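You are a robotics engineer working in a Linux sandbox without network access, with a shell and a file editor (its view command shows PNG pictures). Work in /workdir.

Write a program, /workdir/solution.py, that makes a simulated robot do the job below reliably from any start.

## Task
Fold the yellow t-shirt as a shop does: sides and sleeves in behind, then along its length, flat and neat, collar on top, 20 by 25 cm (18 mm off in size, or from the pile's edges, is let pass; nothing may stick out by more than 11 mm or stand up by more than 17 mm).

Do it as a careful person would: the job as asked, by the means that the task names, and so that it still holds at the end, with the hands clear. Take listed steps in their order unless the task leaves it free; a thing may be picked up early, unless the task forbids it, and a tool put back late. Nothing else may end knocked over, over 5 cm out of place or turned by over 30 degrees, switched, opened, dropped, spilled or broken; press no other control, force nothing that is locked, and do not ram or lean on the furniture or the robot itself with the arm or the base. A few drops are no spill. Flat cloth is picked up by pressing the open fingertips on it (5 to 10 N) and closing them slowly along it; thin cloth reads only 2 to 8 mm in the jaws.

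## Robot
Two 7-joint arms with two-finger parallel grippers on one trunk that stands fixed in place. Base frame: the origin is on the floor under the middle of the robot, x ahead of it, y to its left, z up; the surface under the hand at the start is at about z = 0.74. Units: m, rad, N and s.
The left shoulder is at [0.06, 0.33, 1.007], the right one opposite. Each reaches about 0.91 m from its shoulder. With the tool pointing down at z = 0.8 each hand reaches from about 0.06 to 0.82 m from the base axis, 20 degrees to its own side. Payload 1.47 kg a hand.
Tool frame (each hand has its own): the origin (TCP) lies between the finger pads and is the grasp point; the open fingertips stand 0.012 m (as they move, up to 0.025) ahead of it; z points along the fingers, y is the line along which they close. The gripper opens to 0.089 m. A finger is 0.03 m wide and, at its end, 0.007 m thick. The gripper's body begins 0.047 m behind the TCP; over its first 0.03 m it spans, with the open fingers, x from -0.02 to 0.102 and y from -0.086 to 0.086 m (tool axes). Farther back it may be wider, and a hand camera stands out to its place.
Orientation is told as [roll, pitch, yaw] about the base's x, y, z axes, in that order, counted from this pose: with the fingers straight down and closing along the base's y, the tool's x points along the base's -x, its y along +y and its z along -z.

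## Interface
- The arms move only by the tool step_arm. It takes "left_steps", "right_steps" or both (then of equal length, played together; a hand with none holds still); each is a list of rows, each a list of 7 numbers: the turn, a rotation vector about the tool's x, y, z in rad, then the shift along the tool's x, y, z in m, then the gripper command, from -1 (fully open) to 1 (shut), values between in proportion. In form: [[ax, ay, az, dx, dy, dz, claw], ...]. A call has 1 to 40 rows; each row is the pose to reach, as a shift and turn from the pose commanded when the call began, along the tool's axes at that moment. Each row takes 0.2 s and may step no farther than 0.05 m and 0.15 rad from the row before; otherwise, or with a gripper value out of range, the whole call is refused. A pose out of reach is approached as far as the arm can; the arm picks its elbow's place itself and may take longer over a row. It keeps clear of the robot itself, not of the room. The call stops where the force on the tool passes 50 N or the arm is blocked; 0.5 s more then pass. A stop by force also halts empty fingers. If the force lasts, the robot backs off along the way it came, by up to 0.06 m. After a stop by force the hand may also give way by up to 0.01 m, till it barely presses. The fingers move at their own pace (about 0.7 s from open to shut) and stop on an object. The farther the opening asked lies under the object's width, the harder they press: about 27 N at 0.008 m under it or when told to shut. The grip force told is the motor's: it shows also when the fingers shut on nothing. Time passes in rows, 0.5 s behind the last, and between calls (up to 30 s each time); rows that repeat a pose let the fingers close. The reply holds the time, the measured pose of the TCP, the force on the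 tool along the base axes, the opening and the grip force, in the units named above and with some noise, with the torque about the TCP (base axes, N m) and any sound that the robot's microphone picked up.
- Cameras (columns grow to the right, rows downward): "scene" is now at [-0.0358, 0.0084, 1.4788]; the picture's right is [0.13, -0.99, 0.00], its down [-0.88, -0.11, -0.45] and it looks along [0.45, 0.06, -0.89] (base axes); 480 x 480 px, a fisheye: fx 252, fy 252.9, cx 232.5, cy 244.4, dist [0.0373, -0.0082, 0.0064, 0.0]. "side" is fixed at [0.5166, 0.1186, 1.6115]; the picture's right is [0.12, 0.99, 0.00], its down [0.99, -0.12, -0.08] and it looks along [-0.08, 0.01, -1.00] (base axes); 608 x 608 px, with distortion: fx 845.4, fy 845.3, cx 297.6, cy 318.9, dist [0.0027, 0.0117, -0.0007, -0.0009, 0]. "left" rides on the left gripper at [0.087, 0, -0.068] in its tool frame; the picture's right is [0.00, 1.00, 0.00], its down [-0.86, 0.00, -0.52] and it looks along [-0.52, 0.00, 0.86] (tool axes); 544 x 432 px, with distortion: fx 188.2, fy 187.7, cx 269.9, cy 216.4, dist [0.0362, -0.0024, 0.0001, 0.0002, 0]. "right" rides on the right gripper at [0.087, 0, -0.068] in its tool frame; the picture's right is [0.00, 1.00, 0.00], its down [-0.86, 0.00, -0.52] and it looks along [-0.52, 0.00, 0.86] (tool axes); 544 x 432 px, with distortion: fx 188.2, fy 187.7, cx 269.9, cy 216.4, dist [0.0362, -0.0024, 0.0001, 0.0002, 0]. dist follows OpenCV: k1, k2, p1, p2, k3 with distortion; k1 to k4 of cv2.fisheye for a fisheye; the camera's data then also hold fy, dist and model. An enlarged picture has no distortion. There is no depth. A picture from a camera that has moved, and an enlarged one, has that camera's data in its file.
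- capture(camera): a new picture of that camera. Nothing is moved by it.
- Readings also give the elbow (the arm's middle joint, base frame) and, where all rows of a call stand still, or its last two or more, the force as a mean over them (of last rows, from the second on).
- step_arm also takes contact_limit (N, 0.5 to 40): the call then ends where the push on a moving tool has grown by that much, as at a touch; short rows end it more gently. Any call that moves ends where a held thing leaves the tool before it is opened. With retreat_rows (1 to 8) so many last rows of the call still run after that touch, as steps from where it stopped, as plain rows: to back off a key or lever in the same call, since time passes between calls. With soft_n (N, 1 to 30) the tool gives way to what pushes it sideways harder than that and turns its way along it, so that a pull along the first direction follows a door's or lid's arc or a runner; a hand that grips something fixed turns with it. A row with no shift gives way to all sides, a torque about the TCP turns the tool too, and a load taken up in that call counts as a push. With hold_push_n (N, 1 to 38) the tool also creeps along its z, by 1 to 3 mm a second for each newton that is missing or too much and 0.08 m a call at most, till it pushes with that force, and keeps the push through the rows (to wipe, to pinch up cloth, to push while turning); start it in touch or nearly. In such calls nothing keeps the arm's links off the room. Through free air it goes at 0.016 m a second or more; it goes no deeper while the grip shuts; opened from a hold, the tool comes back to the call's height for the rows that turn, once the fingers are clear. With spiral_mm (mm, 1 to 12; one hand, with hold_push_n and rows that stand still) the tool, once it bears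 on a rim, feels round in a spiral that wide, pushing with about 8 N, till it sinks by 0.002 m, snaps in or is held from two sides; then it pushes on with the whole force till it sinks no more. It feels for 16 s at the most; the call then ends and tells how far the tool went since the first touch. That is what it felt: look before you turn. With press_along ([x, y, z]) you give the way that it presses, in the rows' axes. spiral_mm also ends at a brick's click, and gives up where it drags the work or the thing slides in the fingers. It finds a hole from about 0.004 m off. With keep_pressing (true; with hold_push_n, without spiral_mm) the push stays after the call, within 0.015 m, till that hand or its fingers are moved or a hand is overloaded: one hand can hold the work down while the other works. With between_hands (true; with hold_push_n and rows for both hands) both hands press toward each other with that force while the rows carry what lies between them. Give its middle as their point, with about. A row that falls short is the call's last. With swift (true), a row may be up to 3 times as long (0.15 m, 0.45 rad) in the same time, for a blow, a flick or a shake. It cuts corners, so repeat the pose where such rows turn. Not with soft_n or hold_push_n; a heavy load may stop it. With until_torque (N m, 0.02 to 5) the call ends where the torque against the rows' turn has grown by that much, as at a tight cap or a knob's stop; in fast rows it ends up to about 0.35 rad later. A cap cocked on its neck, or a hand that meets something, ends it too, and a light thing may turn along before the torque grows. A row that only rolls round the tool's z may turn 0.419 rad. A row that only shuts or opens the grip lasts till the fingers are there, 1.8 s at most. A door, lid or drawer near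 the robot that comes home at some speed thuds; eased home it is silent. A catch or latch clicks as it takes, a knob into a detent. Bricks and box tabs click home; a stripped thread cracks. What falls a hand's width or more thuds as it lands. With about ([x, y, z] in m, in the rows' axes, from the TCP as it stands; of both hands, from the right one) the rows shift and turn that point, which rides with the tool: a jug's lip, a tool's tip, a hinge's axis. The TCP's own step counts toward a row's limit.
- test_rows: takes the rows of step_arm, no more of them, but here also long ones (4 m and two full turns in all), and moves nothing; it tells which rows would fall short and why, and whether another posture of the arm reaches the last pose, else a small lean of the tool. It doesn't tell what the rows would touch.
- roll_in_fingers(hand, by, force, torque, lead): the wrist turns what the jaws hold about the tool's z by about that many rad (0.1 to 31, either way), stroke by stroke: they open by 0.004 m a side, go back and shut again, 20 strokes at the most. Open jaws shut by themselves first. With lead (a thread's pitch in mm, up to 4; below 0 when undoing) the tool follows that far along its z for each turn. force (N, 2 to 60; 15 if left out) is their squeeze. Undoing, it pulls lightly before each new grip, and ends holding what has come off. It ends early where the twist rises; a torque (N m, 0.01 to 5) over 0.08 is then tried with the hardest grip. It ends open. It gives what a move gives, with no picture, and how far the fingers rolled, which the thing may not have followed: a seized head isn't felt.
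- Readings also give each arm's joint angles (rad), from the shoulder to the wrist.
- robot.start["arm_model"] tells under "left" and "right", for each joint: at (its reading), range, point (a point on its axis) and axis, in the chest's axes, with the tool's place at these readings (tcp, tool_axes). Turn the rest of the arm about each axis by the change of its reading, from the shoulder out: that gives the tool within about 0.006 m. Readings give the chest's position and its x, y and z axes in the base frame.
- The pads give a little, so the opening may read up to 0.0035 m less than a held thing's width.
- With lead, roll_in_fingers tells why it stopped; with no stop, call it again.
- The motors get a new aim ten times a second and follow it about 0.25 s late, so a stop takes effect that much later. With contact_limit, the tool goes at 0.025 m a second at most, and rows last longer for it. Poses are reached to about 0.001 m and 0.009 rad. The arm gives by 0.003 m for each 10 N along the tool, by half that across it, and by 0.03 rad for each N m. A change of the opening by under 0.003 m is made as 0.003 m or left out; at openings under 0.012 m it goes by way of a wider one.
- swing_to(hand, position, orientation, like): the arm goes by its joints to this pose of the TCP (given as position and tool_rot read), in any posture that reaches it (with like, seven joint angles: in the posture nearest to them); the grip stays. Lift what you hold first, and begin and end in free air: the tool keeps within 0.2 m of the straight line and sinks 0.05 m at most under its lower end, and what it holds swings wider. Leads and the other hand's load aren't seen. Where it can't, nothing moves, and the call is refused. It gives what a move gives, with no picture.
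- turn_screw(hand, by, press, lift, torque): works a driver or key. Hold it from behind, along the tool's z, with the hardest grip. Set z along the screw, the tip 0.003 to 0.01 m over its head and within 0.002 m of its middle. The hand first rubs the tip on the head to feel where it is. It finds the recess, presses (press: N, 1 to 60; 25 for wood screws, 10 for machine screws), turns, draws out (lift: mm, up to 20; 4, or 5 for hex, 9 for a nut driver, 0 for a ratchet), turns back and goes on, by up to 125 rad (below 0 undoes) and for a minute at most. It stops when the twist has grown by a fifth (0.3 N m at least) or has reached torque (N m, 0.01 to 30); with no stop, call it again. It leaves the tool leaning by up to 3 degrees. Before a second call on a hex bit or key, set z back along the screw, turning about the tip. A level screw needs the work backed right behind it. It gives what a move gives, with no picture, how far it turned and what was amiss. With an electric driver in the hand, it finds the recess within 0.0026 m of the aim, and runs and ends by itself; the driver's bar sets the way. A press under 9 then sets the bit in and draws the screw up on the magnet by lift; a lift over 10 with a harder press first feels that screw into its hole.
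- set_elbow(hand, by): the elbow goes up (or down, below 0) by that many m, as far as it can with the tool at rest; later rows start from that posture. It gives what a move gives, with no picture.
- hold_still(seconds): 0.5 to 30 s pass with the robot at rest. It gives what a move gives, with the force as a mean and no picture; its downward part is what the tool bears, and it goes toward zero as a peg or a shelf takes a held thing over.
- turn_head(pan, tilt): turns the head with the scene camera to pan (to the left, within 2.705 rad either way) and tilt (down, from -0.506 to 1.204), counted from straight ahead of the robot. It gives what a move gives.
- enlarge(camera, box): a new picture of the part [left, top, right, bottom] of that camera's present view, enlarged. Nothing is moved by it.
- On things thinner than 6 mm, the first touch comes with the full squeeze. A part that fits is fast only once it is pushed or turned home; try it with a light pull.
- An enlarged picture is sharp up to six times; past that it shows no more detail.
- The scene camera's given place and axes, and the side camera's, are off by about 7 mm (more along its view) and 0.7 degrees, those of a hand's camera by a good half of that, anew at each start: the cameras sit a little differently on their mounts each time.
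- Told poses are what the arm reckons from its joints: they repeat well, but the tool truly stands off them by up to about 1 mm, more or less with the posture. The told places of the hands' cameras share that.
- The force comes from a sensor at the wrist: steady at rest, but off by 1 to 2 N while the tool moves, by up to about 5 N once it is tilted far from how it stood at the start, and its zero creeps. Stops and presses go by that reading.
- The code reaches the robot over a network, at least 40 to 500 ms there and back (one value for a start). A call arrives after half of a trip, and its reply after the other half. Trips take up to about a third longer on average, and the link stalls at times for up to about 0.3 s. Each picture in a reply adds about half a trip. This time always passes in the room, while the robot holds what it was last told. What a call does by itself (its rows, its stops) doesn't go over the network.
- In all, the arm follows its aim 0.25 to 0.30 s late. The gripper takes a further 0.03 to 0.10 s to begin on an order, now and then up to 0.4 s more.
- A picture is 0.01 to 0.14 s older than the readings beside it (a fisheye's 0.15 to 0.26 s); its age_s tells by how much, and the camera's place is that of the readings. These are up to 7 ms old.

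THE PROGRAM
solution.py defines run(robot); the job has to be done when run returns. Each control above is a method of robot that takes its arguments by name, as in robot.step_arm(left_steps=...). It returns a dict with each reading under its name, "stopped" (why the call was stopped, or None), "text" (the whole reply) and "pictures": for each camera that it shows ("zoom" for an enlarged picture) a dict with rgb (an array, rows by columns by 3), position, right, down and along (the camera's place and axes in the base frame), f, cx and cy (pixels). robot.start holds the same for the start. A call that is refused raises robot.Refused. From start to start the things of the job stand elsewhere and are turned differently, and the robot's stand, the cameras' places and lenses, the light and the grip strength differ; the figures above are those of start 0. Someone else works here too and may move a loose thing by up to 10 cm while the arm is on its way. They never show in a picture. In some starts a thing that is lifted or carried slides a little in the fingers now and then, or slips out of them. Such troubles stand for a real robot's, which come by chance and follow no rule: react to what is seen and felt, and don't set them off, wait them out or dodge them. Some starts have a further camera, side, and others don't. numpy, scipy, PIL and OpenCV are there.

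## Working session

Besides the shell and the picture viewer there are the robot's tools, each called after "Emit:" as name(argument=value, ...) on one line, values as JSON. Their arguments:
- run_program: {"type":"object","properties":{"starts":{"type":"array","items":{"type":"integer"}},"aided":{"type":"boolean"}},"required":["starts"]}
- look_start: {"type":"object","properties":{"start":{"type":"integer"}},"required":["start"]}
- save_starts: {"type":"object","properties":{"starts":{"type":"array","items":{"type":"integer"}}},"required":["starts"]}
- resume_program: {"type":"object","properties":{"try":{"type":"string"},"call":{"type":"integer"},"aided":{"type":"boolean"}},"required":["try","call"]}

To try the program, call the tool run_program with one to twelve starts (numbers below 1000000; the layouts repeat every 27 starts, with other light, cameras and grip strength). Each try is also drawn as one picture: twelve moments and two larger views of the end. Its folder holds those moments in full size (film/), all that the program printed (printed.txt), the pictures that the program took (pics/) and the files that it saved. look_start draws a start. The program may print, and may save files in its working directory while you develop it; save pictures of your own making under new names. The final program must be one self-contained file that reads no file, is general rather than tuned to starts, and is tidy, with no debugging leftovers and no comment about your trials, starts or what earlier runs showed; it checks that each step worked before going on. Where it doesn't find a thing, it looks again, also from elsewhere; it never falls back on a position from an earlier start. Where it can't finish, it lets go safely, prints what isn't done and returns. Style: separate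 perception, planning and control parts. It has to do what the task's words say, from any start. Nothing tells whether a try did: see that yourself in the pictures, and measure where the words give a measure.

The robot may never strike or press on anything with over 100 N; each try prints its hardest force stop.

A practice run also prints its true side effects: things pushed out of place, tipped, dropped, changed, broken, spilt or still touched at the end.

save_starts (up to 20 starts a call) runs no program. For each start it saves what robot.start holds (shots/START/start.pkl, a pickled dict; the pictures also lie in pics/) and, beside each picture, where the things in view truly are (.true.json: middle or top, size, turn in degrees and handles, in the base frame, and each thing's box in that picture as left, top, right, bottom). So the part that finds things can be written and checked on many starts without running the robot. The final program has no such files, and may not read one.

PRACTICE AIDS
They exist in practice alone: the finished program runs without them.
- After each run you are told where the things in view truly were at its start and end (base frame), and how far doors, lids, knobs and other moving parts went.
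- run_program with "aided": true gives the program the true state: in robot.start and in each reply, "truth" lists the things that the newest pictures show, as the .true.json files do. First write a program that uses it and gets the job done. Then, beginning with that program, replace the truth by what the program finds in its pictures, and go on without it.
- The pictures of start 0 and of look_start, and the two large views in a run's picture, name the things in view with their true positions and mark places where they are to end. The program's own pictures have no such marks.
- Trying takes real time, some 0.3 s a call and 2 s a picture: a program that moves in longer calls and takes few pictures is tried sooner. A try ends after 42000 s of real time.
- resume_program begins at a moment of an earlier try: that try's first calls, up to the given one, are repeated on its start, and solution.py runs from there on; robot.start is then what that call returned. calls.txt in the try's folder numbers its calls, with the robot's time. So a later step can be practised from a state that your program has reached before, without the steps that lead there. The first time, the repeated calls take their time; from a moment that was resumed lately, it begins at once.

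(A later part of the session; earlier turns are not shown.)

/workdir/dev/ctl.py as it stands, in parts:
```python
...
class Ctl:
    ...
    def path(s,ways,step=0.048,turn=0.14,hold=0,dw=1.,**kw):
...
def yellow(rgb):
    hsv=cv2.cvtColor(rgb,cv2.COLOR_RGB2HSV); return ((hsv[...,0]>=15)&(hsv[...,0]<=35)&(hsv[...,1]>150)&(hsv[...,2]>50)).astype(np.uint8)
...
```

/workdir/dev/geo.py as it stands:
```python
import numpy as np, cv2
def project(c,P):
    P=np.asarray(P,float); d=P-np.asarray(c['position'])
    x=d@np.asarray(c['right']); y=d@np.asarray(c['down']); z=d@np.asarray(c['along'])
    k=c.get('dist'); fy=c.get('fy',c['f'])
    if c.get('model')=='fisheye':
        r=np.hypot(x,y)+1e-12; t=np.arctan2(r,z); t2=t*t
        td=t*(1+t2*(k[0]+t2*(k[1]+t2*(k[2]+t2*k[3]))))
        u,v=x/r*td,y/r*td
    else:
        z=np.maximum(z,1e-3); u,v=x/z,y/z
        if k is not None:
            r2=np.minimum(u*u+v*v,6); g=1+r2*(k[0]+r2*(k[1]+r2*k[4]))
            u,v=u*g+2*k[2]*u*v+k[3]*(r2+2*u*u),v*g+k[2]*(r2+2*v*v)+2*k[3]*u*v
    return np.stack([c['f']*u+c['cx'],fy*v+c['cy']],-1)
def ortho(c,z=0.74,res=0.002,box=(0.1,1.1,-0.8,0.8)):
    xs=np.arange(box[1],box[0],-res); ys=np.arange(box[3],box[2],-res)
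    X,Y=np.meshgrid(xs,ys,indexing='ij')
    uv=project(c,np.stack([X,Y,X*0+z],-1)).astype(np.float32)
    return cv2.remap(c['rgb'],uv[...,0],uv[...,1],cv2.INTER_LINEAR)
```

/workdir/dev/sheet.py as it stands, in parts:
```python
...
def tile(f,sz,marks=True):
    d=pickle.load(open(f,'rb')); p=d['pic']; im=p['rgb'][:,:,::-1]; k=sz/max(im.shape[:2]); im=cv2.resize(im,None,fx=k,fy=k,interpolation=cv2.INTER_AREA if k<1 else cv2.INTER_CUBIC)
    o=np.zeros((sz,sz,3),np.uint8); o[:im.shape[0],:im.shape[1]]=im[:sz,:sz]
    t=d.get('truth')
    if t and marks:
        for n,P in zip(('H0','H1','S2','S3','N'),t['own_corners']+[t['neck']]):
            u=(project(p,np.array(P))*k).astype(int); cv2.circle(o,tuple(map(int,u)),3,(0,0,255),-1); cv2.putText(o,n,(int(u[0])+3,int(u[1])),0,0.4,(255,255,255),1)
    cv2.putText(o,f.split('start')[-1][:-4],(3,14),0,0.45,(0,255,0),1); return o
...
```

```bash
cd /workdir; cat solution.py; cat dev/stub.py; cat dev/sheet.py
```

```text
import sys,os
sys.path.insert(0,'/workdir/dev')
from ctl import *
def run(robot):
    k=int(os.getcwd().split('start')[-1]); print('began',time.time())
    f='/workdir/dev/wave2'
    if not os.path.exists(f): open(f,'w').write('x')
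    if time.time()-os.path.getmtime(f)>420: print('late wave'); return
    c=Ctl(robot); c.show()
    mode=('push','pos')[k%2]; across=(k//2)%3!=2; w0=(0.07,0.05)[k%2]
    print(mode,across,w0)
    park=lambda h,w=0.089: pose(h,[0.42,0.52*SIDE[h],1.05],0,w)
    head=robot.turn_head(pan=0,tilt=0.9); c.n+=1
    c.path({h:[park(h)] for h in HANDS}); c.show('parked')
    pic=c.cap('scene','park'); edge=near_edge(pic); print('edge',edge)
    def look(tag):
        uv=project(pic,np.array([[edge-0.05,0.45,ZT],[edge-0.05,-0.45,ZT],[1.0,0,ZT+0.25]])); cx=uv[:2,0].mean(); r=max(uv[1,0]-uv[0,0],uv[0,1]-uv[2,1])/2; cy=(uv[0,1]+uv[2,1])/2
        return c.zoom('scene',[cx-r,cy-r,cx+r,cy+r],tag)
    def pinch(h,t,u,inset=0.025):
        p=t-u*(inset if across else 0.015); yaw=near_yaw(h,p,np.arctan2(u[1],u[0])+(0 if across else np.pi/2))
        az=azim(h,p)
        for _ in range(30):
            if wrist_dist(h,np.array([*p,ZT+0.03,yaw,0.7*np.cos(yaw),0.7*np.sin(yaw),0]))<0.63 or wrist_dist(h,np.array([*p,ZT+0.03,yaw,0,0,0]))<0.63: break
            yaw=az+(yaw-az)*0.9
        q=pose(h,[*p,ZT+tip(w0)+0.008],yaw,w0,about_jaw=True,lim=0.635); a=np.hypot(q[4],q[5]); q[2]=ZT+tip(w0)*np.cos(a)+0.012*np.sin(a)+0.008; q[:2]-=q[4:6]*0.02
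        up=q.copy(); up[2]+=0.09
        print('pinch',h,q.round(3))
        if mode=='push':
            c.path({h:[up,q]}); c.show('over')
            c.path({h:[c.at(h)]},hold=3,hold_push_n=7); c.show('pressed')
            c.path({h:[c.at(h,w=0)]},dw=0.015,hold_push_n=7); c.show('pinched')
        else:
            q[2]-=0.008
            q1=q.copy(); q1[2]+=0.012
            c.path({h:[up,q1,q]}); c.show('pressed')
            c.path({h:[c.at(h,w=0,dz=0.001)]},dw=0.0125,hold=1); c.show('pinched')
    T=c.truth(); S1=np.array(T['own_corners'][3][:2]); u=S1-np.array(T['centre'][:2]); u/=np.linalg.norm(u)
    A='left' if S1[1]>0 else 'right'; B=OTHER[A]; s=SIDE[A]
    pinch(A,S1,u)
    x0=max(edge+0.17,0.5)
    c.path({A:[c.at(A,dz=0.12),pose(A,[x0,0.0,1.2],lean=0.4),pose(A,[x0,0.0,1.44],lean=0.9)]}); c.show('hung')
    if c.width(A)<0.0008: print('LOST'); return
    c.zoom('scene',[120,20,360,260],'hung')
    c.path({A:[pose(A,[x0,0.55*s,0.86],lean=0.3)]}); c.show('laid')
    P=cloth_points(look('laid')); t,u=tip_of(P,np.array([0,-s])); print('tip',t,u)
    pinch(B,t,u)
    d=np.linalg.norm(c.pos(A)-c.pos(B)); print('d',d)
    x1=edge+0.08
    c.path({A:[c.at(A,dz=0.05),pose(A,[x1,s*d/2,1.2],lean=0.4)],B:[c.at(B,dz=0.1),pose(B,[x1,-s*d/2,1.2],lean=0.4)]}); c.show('diagonal')
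    c.path({h:[c.at(h,dy=0.04*SIDE[h])] for h in HANDS},step=0.005,contact_limit=3); c.show('stretched')
    c.zoom('scene',[100,20,380,300],'diag')
    c.path({h:[pose(h,[x1+0.33,c.q[h][1],0.84],lean=0.4)] for h in HANDS}); c.show('laid2')
    P=cloth_points(look('laid2')); t,u=tip_of(P,np.array([-1,0])); print('tip',t,u)
    c.path({B:[c.at(B,w=0.05),c.at(B,w=0.05,dz=0.05)]}); c.show('let go')
    pinch(B,t,u)
    d=np.linalg.norm(c.pos(A)-c.pos(B)); print('d',d)
    d=min(d,0.5); x1=edge+0.04
    c.path({A:[c.at(A,dz=0.05),pose(A,[x1,s*d/2,1.3],lean=0.6)],B:[c.at(B,dz=0.1),pose(B,[x1,-s*d/2,1.3],lean=0.6)]}); c.show('sleeves')
    c.path({h:[c.at(h,dy=0.07*SIDE[h])] for h in HANDS},step=0.005,contact_limit=3); c.show('stretched')
    c.zoom('scene',[90,0,390,300],'sleeves')
    c.path({h:[pose(h,[min(x1+0.52,0.9),c.q[h][1],0.785],lean=0.5,lim=0.635)] for h in HANDS}); c.show('laid3')
    c.path({h:[c.at(h,w=0.05),c.at(h,w=0.05,dz=0.1),park(h)] for h in HANDS}); c.show('parked')
    look('flat')
    c.path({A:[pose(A,[edge+0.22,0,1.15],0,0.089,lean=0.55,about_jaw=True)]}); c.show('view')
    c.cap(A,'flat'); c.zoom(A,[120,66,420,366],'flat'); c.cap('side','flat')
import sys,os,pickle,json; sys.path.insert(0,'/workdir/dev'); sys.path.insert(0,'/workdir')
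from ctl import *
class Stub:
    def __init__(s,k):
        s.start=pickle.load(open(f'/workdir/shots/{k}/start.pkl','rb')); s.start['truth']=json.load(open(f'/workdir/shots/{k}/pics/000_scene.true.json'))['things']; s.r=dict(s.start); s.r['text']='t:'
    def turn_head(s,**k): return s.r
    def capture(s,camera): return s.start
    def enlarge(s,camera,box): print(box); return {'pictures':{'zoom':s.start['pictures'][camera]}}
    def step_arm(s,**k):
        s.r=dict(s.r)
        for h in HANDS:
            rows=k.get(h+'_steps')
            if rows is None: continue
            prev=np.zeros(7)
            for r in np.array(rows):
                assert np.linalg.norm(r[3:6]-prev[3:6])<=0.05; assert (Rot.from_rotvec(prev[:3]).inv()*Rot.from_rotvec(r[:3])).magnitude()<=0.15; prev=r
            R=rpy(s.r[h+'_tool_rot']); s.r[h+'_position']=np.array(s.r[h+'_position'])+R@r[3:6]; s.r[h+'_tool_rot']=Rot.from_matrix(R@Rot.from_rotvec(r[:3]).as_matrix()@R0.T).as_euler('xyz'); s.r[h+'_grip_width']=max(0.003,(1-r[6])/2*0.089)
        s.r['t']=round(s.r['t']+0.2*len(rows or k.get('left_steps'))+0.7,1)
        return s.r
import solution
k=int(sys.argv[1]); os.makedirs(f'/tmp/x_start{k}',exist_ok=True); os.chdir(f'/tmp/x_start{k}'); solution.run(Stub(k)); os.remove('/workdir/dev/wave2')
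import sys,glob,pickle,cv2,numpy as np
sys.path.insert(0,'/workdir/dev')
from geo import project
def tile(f,sz,marks=True):
    d=pickle.load(open(f,'rb')); p=d['pic']; im=p['rgb'][:,:,::-1]; k=sz/max(im.shape[:2]); im=cv2.resize(im,None,fx=k,fy=k,interpolation=cv2.INTER_AREA if k<1 else cv2.INTER_CUBIC)
    o=np.zeros((sz,sz,3),np.uint8); o[:im.shape[0],:im.shape[1]]=im[:sz,:sz]
    t=d.get('truth')
    if t and marks:
        for n,P in zip(('H0','H1','S2','S3','N'),t['own_corners']+[t['neck']]):
            u=(project(p,np.array(P))*k).astype(int); cv2.circle(o,tuple(map(int,u)),3,(0,0,255),-1); cv2.putText(o,n,(int(u[0])+3,int(u[1])),0,0.4,(255,255,255),1)
    cv2.putText(o,f.split('start')[-1][:-4],(3,14),0,0.45,(0,255,0),1); return o
if __name__=='__main__':
    run=sys.argv[1]; starts=sys.argv[2].split(','); tags=sys.argv[3].split(','); sz=int(sys.argv[4]); marks=len(sys.argv)<6
    rows=[]
    for s in starts:
        rows.append(np.hstack([tile(g[0],sz,marks) if (g:=sorted(glob.glob(f'/workdir/runs/{run}_start{s}/*_{t}.pkl'))) else np.zeros((sz,sz,3),np.uint8) for t in tags]))
    cv2.imwrite('/workdir/dev/t.png',np.vstack(rows))
```

```bash
cd /workdir; ls runs/004_start4; python dev/sheet.py 004 4,5,11,18 flatzscene,flatzleft,flatzright,flatside 400 nomarks
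```

```text
003_parkscene.pkl
008_hungzscene.pkl
010_laidzscene.pkl
016_diagzscene.pkl
018_laid2zscene.pkl
025_sleeveszscene.pkl
028_flatzscene.pkl
030_flatleft.pkl
031_flatzleft.pkl
032_flatside.pkl
calls.txt
film
film.png
pics
printed.txt
solution.py
```

View /workdir/dev/t.png

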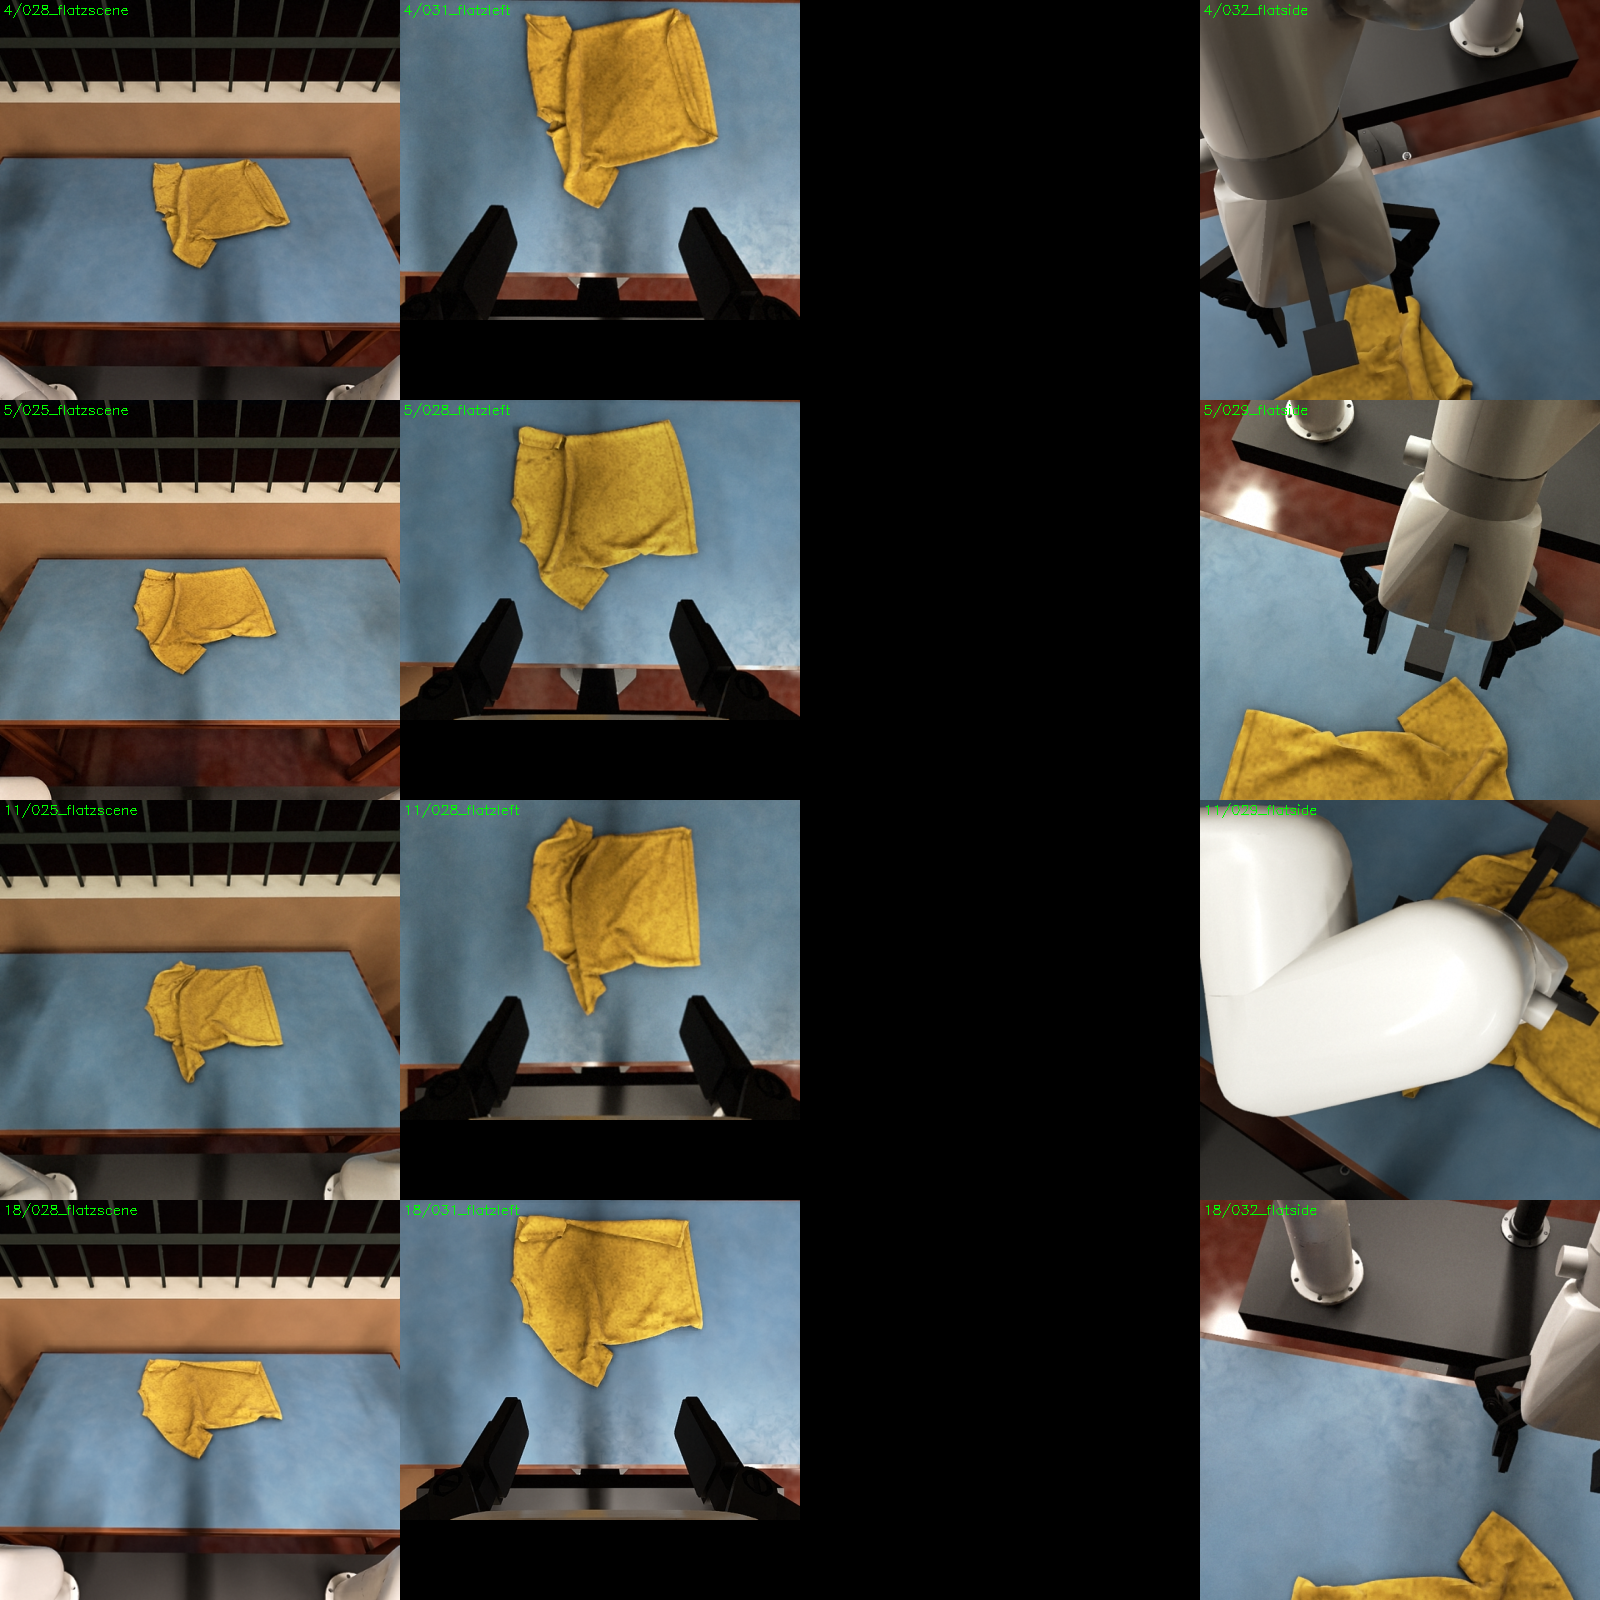

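```bash
mkdir -p /workdir/src; cd /workdir; cat > src/a_head.py <<'EOF'
"""Fold a t-shirt as a shop does, with two arms and the cameras on the head and hands.

The heap is opened by hanging it from its corners. Taken by a shoulder and a hem
corner, the shirt is laid face down, which also folds one side in. The other side is
folded over it, and last the collar end over the hem end.

Parts: perception (pictures to outlines), planning (outlines to poses), control (poses
to robot calls) and the job itself. Units are m, rad and N, in the robot's base frame.
"""
from dataclasses import dataclass

import cv2
import numpy as np
from scipy.ndimage import gaussian_filter1d, maximum_filter1d
from scipy.optimize import least_squares
from scipy.spatial import cKDTree
from scipy.spatial.transform import Rotation

HANDS = ("left", "right")
SIDE = {"left": 1, "right": -1}
OTHER = {"left": "right", "right": "left"}
NOMINAL_TABLE_Z = 0.74
FOLDED_WIDTH, FOLDED_LENGTH = 0.20, 0.25
SIZE_TOLERANCE, STICK_OUT_TOLERANCE = 0.018, 0.011


class Setback(Exception):
    """A step did not work; the shirt has to be looked at afresh."""


def unit(v):
    v = np.asarray(v, float)
    return v / (np.linalg.norm(v, axis=-1, keepdims=True) + 1e-12)


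def heading(angle):
    return np.array([np.cos(angle), np.sin(angle)])


def angle_of(v):
    return float(np.arctan2(v[1], v[0]))


def turn_2d(angle):
    return np.column_stack([heading(angle), heading(angle + np.pi / 2)])


def wrap(angle, period=2 * np.pi):
    return (angle + period / 2) % period - period / 2


def distance(a, b):
    return np.linalg.norm(np.asarray(a) - np.asarray(b), axis=-1)
EOF
cat > src/b_views.py <<'EOF'


# ======================================================================================
# Perception
# ======================================================================================

def project(picture, points):
    """Pixels at which base-frame points show in a picture."""
    offset = np.asarray(points, float) - picture["position"]
    x, y, z = (offset @ np.asarray(picture[axis]) for axis in ("right", "down", "along"))
    k = picture.get("dist")
    if picture.get("model") == "fisheye":
        radius = np.hypot(x, y) + 1e-12
        angle = np.arctan2(radius, z)
        scale = angle * np.polyval([*k[::-1], 1.0], angle ** 2) / radius
        u, v = x * scale, y * scale
    else:
        u, v = x / np.maximum(z, 1e-3), y / np.maximum(z, 1e-3)
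        if k is not None:
            r2 = np.minimum(u * u + v * v, 6.0)
            gain = np.polyval([k[4], k[1], k[0], 1.0], r2)
            u, v = (u * gain + 2 * k[2] * u * v + k[3] * (r2 + 2 * u * u),
                    v * gain + 2 * k[3] * u * v + k[2] * (r2 + 2 * v * v))
    return np.stack([picture["f"] * u + picture["cx"],
                     picture.get("fy", picture["f"]) * v + picture["cy"]], -1)


def camera_axes(picture):
    return np.column_stack([picture[axis] for axis in ("right", "down", "along")])


def corrected(picture, mount_error):
    """The picture with its camera turned and shifted on its mount (in its own axes)."""
    axes = camera_axes(picture)
    right, down, along = (axes @ Rotation.from_rotvec(mount_error[:3]).as_matrix()).T
    return dict(picture, right=right, down=down, along=along,
                position=picture["position"] + axes @ mount_error[3:])


def largest_part(mask):
    count, labels, stats, _ = cv2.connectedComponentsWithStats(mask.astype(np.uint8))
    if count < 2:
        return np.zeros(mask.shape, bool)
    return labels == 1 + np.argmax(stats[1:, cv2.CC_STAT_AREA])


def morph(mask, operation, size):
    kernel = cv2.getStructuringElement(cv2.MORPH_ELLIPSE, (size, size))
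    return cv2.morphologyEx(mask.astype(np.uint8), operation, kernel) > 0


class TopView:
    """A picture redrawn as a map of a level plane: rows run along x, columns along y."""

    def __init__(self, picture, z, centre, half_size, cell=0.002):
        self.cell = cell
        self.origin = np.asarray(centre[:2], float) - half_size
        rows, columns = np.broadcast_to(2 * np.asarray(half_size) / cell, 2).astype(int)
        xy = self.place(np.moveaxis(np.indices((rows, columns)), 0, -1))
        pixels = project(picture, np.dstack([xy, np.full((rows, columns), z)])).astype(np.float32)
        self.rgb = cv2.remap(picture["rgb"], pixels, None, cv2.INTER_LINEAR)
        smooth = cv2.GaussianBlur(self.rgb.astype(np.float32), (0, 0), 0.8)
        red, green, blue = np.moveaxis(smooth, -1, 0)
        total = red + green + blue + 20
        self.yellow = ((green - blue) / total > 0.17) & (green > 0.55 * red) & (total > 100)
        self.red = ((red - green) / total > 0.27) & (total > 100)
        self.blueness = (blue - red) / total
        self.mat = (self.blueness > 0.04) & (total > 130)

    def place(self, cells):
        return self.origin + np.asarray(cells, float) * self.cell

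    def sample(self, layer, points):
        cells = np.round((np.asarray(points) - self.origin) / self.cell).astype(int)
        cells = np.clip(cells, 0, np.array(layer.shape) - 1)
        return layer[cells[..., 0], cells[..., 1]]


@dataclass
class Table:
    near: float
    far: float
    z: float = NOMINAL_TABLE_Z


def find_table(picture):
    """The table's near and far edges, roughly, or None."""
    view = TopView(picture, NOMINAL_TABLE_Z, (0.75, 0.0), (0.65, 0.9), cell=0.004)
    top = view.place(np.argwhere(largest_part(morph(view.mat, cv2.MORPH_OPEN, 5))))
    if len(top) * view.cell ** 2 < 0.2:
        return None
    return Table(*np.percentile(top[:, 0], [0.5, 99.5]))


def table_edge_points(picture, table, edge_x, outward):
    """Points of the mat's near (outward -1) or far (+1) edge, as this picture places them."""
    view = TopView(picture, table.z, (edge_x, picture["position"][1]), (0.07, 0.4), cell=0.001)
    points = []
    for column in range(5, view.mat.shape[1] - 5, 10):
        profile = view.blueness[:, column - 3:column + 4].mean(1)
        drop = -outward * gaussian_filter1d(profile, 2.5, order=1)
        row = 12 + int(np.argmax(drop[12:-12]))
        inside, outside = profile[row - 8 * outward], profile[row + 8 * outward]
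        if inside > 0.04 and outside < -0.04 and not view.yellow[row + 8 * outward, column]:
            points.append([*view.place((row, column)), table.z])
    return np.reshape(points, (-1, 3))


def calibrate_mounts(pictures, table):
    """How each hand's camera sits on its mount: all views must agree on the table's edges.

    Returns the mount errors by hand and the table with its edges refined."""
    sights = []
    for hand, picture in pictures:
        for edge, (edge_x, outward) in enumerate([(table.near, -1), (table.far, 1)]):
            points = table_edge_points(picture, table, edge_x, outward)
            if len(points) >= 12:
                rays = (points - picture["position"]) @ camera_axes(picture)
                sights.append((HANDS.index(hand), edge, picture, rays))
    spread = np.tile([0.007] * 3 + [0.004] * 3, 2)

    def misfit(x):
        parts = [x[:12] / spread, (x[12:14] - [table.near, table.far]) / 0.05, x[14:] / 0.05]
        for hand, edge, picture, rays in sights:
            camera = corrected(picture, x[6 * hand:6 * hand + 6])
            rays, eye = rays @ camera_axes(camera).T, camera["position"]
            hits = eye + rays * (table.z - eye[2]) / rays[:, 2:]
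            off = hits[:, 0] - x[12 + edge] - x[14 + edge] * hits[:, 1]
            parts.append(off / (0.003 + 0.006 * distance(hits, eye)))
        return np.concatenate(parts)

    first = np.r_[np.zeros(12), table.near, table.far, 0, 0]
    x = least_squares(misfit, first, loss="soft_l1", x_scale=0.01).x
    if np.abs(x[:12] / spread).max() > 4:
        x = first
    return {"left": x[:6], "right": x[6:12]}, Table(x[12], x[13], table.z)
EOF
cat > src/c_outline.py <<'EOF'


def resample(polygon, spacing):
    """Evenly spaced points of a closed polygon, counter-clockwise, with outward normals."""
    polygon = np.asarray(polygon, float)
    if cv2.contourArea(polygon.astype(np.float32), True) < 0:
        polygon = polygon[::-1]
    closed = np.vstack([polygon, polygon[:1]])
    run = np.r_[0, np.cumsum(distance(closed[1:], closed[:-1]))]
    marks = np.linspace(0, run[-1], max(8, int(run[-1] / spacing)), endpoint=False)
    points = np.column_stack([np.interp(marks, run, axis) for axis in closed.T])
    tangents = unit(gaussian_filter1d(points, 0.006 / spacing, axis=0, order=1, mode="wrap"))
    return points, tangents[:, ::-1] * [1, -1]


@dataclass
class Corner:
    point: np.ndarray
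    outward: np.ndarray
    bend: float


class Outline:
    """The shirt's border in one view. Only where the table shows beside it is it `sure`."""
    SPACING = 0.004

    def __init__(self, view, mask):
        contours, _ = cv2.findContours(mask.astype(np.uint8), cv2.RETR_EXTERNAL,
                                       cv2.CHAIN_APPROX_NONE)
        border = max(contours, key=len)
        self.view = view
        self.mask = cv2.fillPoly(np.zeros(mask.shape, np.uint8), [border], 1) > 0
        self.filling = view.place(np.argwhere(self.mask))
        self.area = len(self.filling) * view.cell ** 2
        self.centre = self.filling.mean(0)
        self.points, self.normals = resample(view.place(border[:, 0, ::-1]), self.SPACING)
        self.sure = np.any([view.sample(view.mat, self.points + gap * self.normals)
                            for gap in (0.005, 0.009, 0.014)], axis=0)

    def corners(self, least_bend=0.6):
        """Places where the border bends outward sharply."""
        before = unit(self.points - np.roll(self.points, 7, 0))
        after = unit(np.roll(self.points, -7, 0) - self.points)
        bend = np.arctan2(before[:, 0] * after[:, 1] - before[:, 1] * after[:, 0],
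                          (before * after).sum(1))
        peaks = (bend == maximum_filter1d(bend, 13, mode="wrap")) & (bend > least_bend)
        clear = ~maximum_filter1d(~self.sure, 5, mode="wrap")
        return [Corner(self.points[i], unit(before[i] - after[i]), bend[i])
                for i in np.flatnonzero(peaks & clear)]

    def corner_near(self, point, radius, least_bend=0.6):
        near = [c for c in self.corners(least_bend) if distance(c.point, point) < radius]
        return min(near, key=lambda c: distance(c.point, point), default=None)

    def crossing(self, point, outward, radius):
        """Where the line through a point along `outward` leaves the shirt, or None."""
        along, across = ((self.points - point) @ turn_2d(angle_of(outward))).T
        near = (self.sure & (np.abs(across) < 0.012) & (np.abs(along) < radius)
                & (self.normals @ outward > 0.3))
        return point + outward * np.median(along[near]) if near.any() else None

    def print_place(self):
        """The middle of the red print, if it shows."""
        inner = morph(self.mask, cv2.MORPH_ERODE, 9)
        red = np.argwhere(morph(self.view.red & inner, cv2.MORPH_OPEN, 2))
        if len(red) * self.view.cell ** 2 < 2e-4:
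            return None
        return self.view.place(np.median(red, axis=0))


def find_outline(picture, z, centre, half_size, cell=0.002):
    view = TopView(picture, z, centre, half_size, cell)
    mask = morph(morph(view.yellow, cv2.MORPH_OPEN, 3), cv2.MORPH_CLOSE, 3)
    mask = largest_part(mask | (view.red & morph(mask, cv2.MORPH_CLOSE, 41)))
    return Outline(view, mask) if mask.sum() * cell ** 2 > 0.001 else None


# The shirt's pattern: u across from its middle, v along from the top of the collar.
HALF_PATTERN = np.array([(0.0, 0.012), (0.05, 0.0), (0.06, 0.016), (0.162, 0.06), (0.256, 0.14),
                         (0.19, 0.222), (0.165, 0.2), (0.168, 0.452), (0.0, 0.456)])
NECK, SHOULDER, SLEEVE_TIP, CUFF, ARMPIT, HEM_CORNER = HALF_PATTERN[2:8]
PATTERN, PATTERN_NORMALS = resample(np.vstack([HALF_PATTERN, HALF_PATTERN[-2:0:-1] * [-1, 1]]), 0.008)


@dataclass
class Fit:
    """The pattern laid over an outline, and which of its points the outline bears out."""
    angle: float
    origin: np.ndarray
    matched: np.ndarray

    def direction(self, uv):
        return np.asarray(uv, float) @ turn_2d(self.angle).T

    def place(self, uv):
        return self.origin + self.direction(uv)

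    def local(self, xy):
        return (np.asarray(xy) - self.origin) @ turn_2d(self.angle)

    @property
    def far_side(self):
        """The sign of u on the side away from the robot."""
        return 1 if np.cos(self.angle) > 0 else -1

    def share(self, side, u_range, v_range):
        """How much of that stretch of the pattern's border is borne out."""
        u, v = PATTERN[:, 0] * side, PATTERN[:, 1]
        part = (u_range[0] <= u) & (u <= u_range[1]) & (v_range[0] <= v) & (v <= v_range[1])
        return self.matched[part].mean()


def refine_fit(points, normals, angle, origin):
    """Pull the pattern onto border points that are near and face the same way."""
    tree = cKDTree(np.hstack([points, 0.022 * normals]))
    for radius in (0.03, 0.025, 0.02, 0.02, 0.016, 0.016, 0.016):
        turn = turn_2d(angle)
        placed, facing = origin + PATTERN @ turn.T, PATTERN_NORMALS @ turn.T
        gap, nearest = tree.query(np.hstack([placed, 0.022 * facing]))
        matched = gap < radius
        arm, normal = placed[matched] - origin, facing[matched]
        slopes = np.column_stack([normal, arm[:, 0] * normal[:, 1] - arm[:, 1] * normal[:, 0]])
        misses = ((points[nearest[matched]] - placed[matched]) * normal).sum(1)
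        step = np.linalg.solve(slopes.T @ slopes + np.diag([0.5, 0.5, 0.02]), slopes.T @ misses)
        origin, angle = origin + step[:2], angle + step[2]
    return Fit(wrap(angle), origin, matched)


def fit_pattern(outline):
    """The best placing of the pattern on a shirt that lies at least partly flat, or None."""
    points, normals = outline.points[outline.sure], outline.normals[outline.sure]
    if len(points) < 30:
        return None
    guesses = []
    for angle in np.arange(-np.pi, np.pi, 0.1):
        turn = turn_2d(angle)
        i, j = np.nonzero(PATTERN_NORMALS @ turn.T @ normals[::2].T > 0.96)
        origins = points[::2][j] - PATTERN[i] @ turn.T - outline.centre
        votes, xs, ys = np.histogram2d(*origins.T, bins=80, range=[(-0.6, 0.6)] * 2)
        votes = cv2.GaussianBlur(votes, (3, 3), 0.7)
        row, column = np.unravel_index(np.argmax(votes), votes.shape)
        guesses.append((votes.max(), angle, outline.centre + [xs[row], ys[column]] + 0.0075))
    guesses.sort(key=lambda guess: -guess[0])
    fits = [refine_fit(points, normals, angle, origin) for _, angle, origin in guesses[:14]]
    return max(fits, key=lambda fit: fit.matched.sum())
EOF
cat > dev/build.py <<'EOF'
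import glob,sys
src=''.join(open(f).read() for f in sorted(glob.glob('/workdir/src/*.py')))
open('/workdir/dev/prog.py','w').write(src)
EOF
cat > dev/tfit.py <<'EOF'
import sys,glob,pickle,time; sys.path.insert(0,'/workdir/dev')
from prog import *
def draw(o,f=None,sz=400,label='',marks=()):
    v=o.view; im=v.rgb[::-1,::-1,::-1].copy(); k=sz/max(im.shape[:2]); im=cv2.resize(im,None,fx=k,fy=k,interpolation=cv2.INTER_AREA if k<1 else cv2.INTER_CUBIC)
    def px(p):
        c=(np.asarray(p)[:2]-v.origin)/v.cell; return (int(round((v.rgb.shape[1]-0.5-c[1])*k)),int(round((v.rgb.shape[0]-0.5-c[0])*k)))
    for p,s in zip(o.points,o.sure):
        if not s: cv2.circle(im,px(p),1,(255,0,255),-1)
    for c in o.corners(): cv2.line(im,px(c.point),px(c.point+0.02*c.bend*c.outward),(255,255,255),1)
    if f:
        for p,m in zip(f.place(PATTERN),f.matched): cv2.circle(im,px(p),1,(0,255,0) if m else (0,0,255),-1)
    for m in marks: cv2.drawMarker(im,px(m),(0,0,0),cv2.MARKER_CROSS,9)
    pp=o.print_place()
    if pp is not None: cv2.circle(im,px(pp),6,(255,0,0),1)
    cv2.putText(im,label,(3,14),0,0.45,(0,255,0),1); out=np.zeros((sz,sz,3),np.uint8); out[:im.shape[0],:im.shape[1]]=im[:sz,:sz]; return out
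def grid(tiles,n,name='/workdir/dev/t.png'):
    tiles=tiles+[tiles[0]*0]*(-len(tiles)%n); cv2.imwrite(name,np.vstack([np.hstack(tiles[i:i+n]) for i in range(0,len(tiles),n)]))
if __name__=='__main__':
    tiles=[]
    for g in sorted(glob.glob('/workdir/runs/004*/*flatzleft.pkl')+glob.glob('/workdir/runs/004*/*flatzright.pkl')):
        d=pickle.load(open(g,'rb')); t=time.time(); o=find_outline(d['pic'],0.745,d['truth']['centre'],0.36); f=fit_pattern(o); s=-f.far_side
        print(g[-32:],round(time.time()-t,2),round(o.area,3),f.matched.mean().round(2),[f.share(s,*r).round(2) for r in (((0.06,0.2),(0,0.1)),((0.15,0.3),(0.08,0.23)),((0.15,0.2),(0.23,0.44)),((0.05,0.2),(0.38,0.5)))])
        tiles.append(draw(o,f,460,g.split('start')[1][:-4],d['truth']['own_corners']+[d['truth']['neck']]))
    grid(tiles,4)
EOF
python dev/build.py; python dev/tfit.py
```

```text
uns/004_start0/031_flatzleft.pkl 0.14 0.123 0.52 [np.float64(0.0), np.float64(0.09), np.float64(0.96), np.float64(0.83)]
uns/004_start1/028_flatzleft.pkl 0.11 0.049 0.23 [np.float64(0.95), np.float64(0.66), np.float64(0.44), np.float64(0.08)]
ns/004_start11/028_flatzleft.pkl 0.11 0.138 0.62 [np.float64(0.0), np.float64(0.5), np.float64(0.93), np.float64(1.0)]
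ns/004_start15/028_flatzleft.pkl 0.09 0.038 0.22 [np.float64(1.0), np.float64(0.38), np.float64(0.0), np.float64(0.0)]
ns/004_start18/031_flatzleft.pkl 0.1 0.141 0.65 [np.float64(1.0), np.float64(0.97), np.float64(1.0), np.float64(1.0)]
uns/004_start2/031_flatzleft.pkl 0.1 0.061 0.33 [np.float64(0.0), np.float64(0.0), np.float64(0.0), np.float64(0.62)]
uns/004_start4/031_flatzleft.pkl 0.11 0.156 0.6 [np.float64(0.45), np.float64(0.38), np.float64(1.0), np.float64(1.0)]
uns/004_start5/028_flatzleft.pkl 0.11 0.149 0.79 [np.float64(1.0), np.float64(1.0), np.float64(0.93), np.float64(1.0)]
uns/004_start8/031_flatzleft.pkl 0.1 0.116 0.51 [np.float64(0.0), np.float64(0.12), np.float64(1.0), np.float64(1.0)]
```

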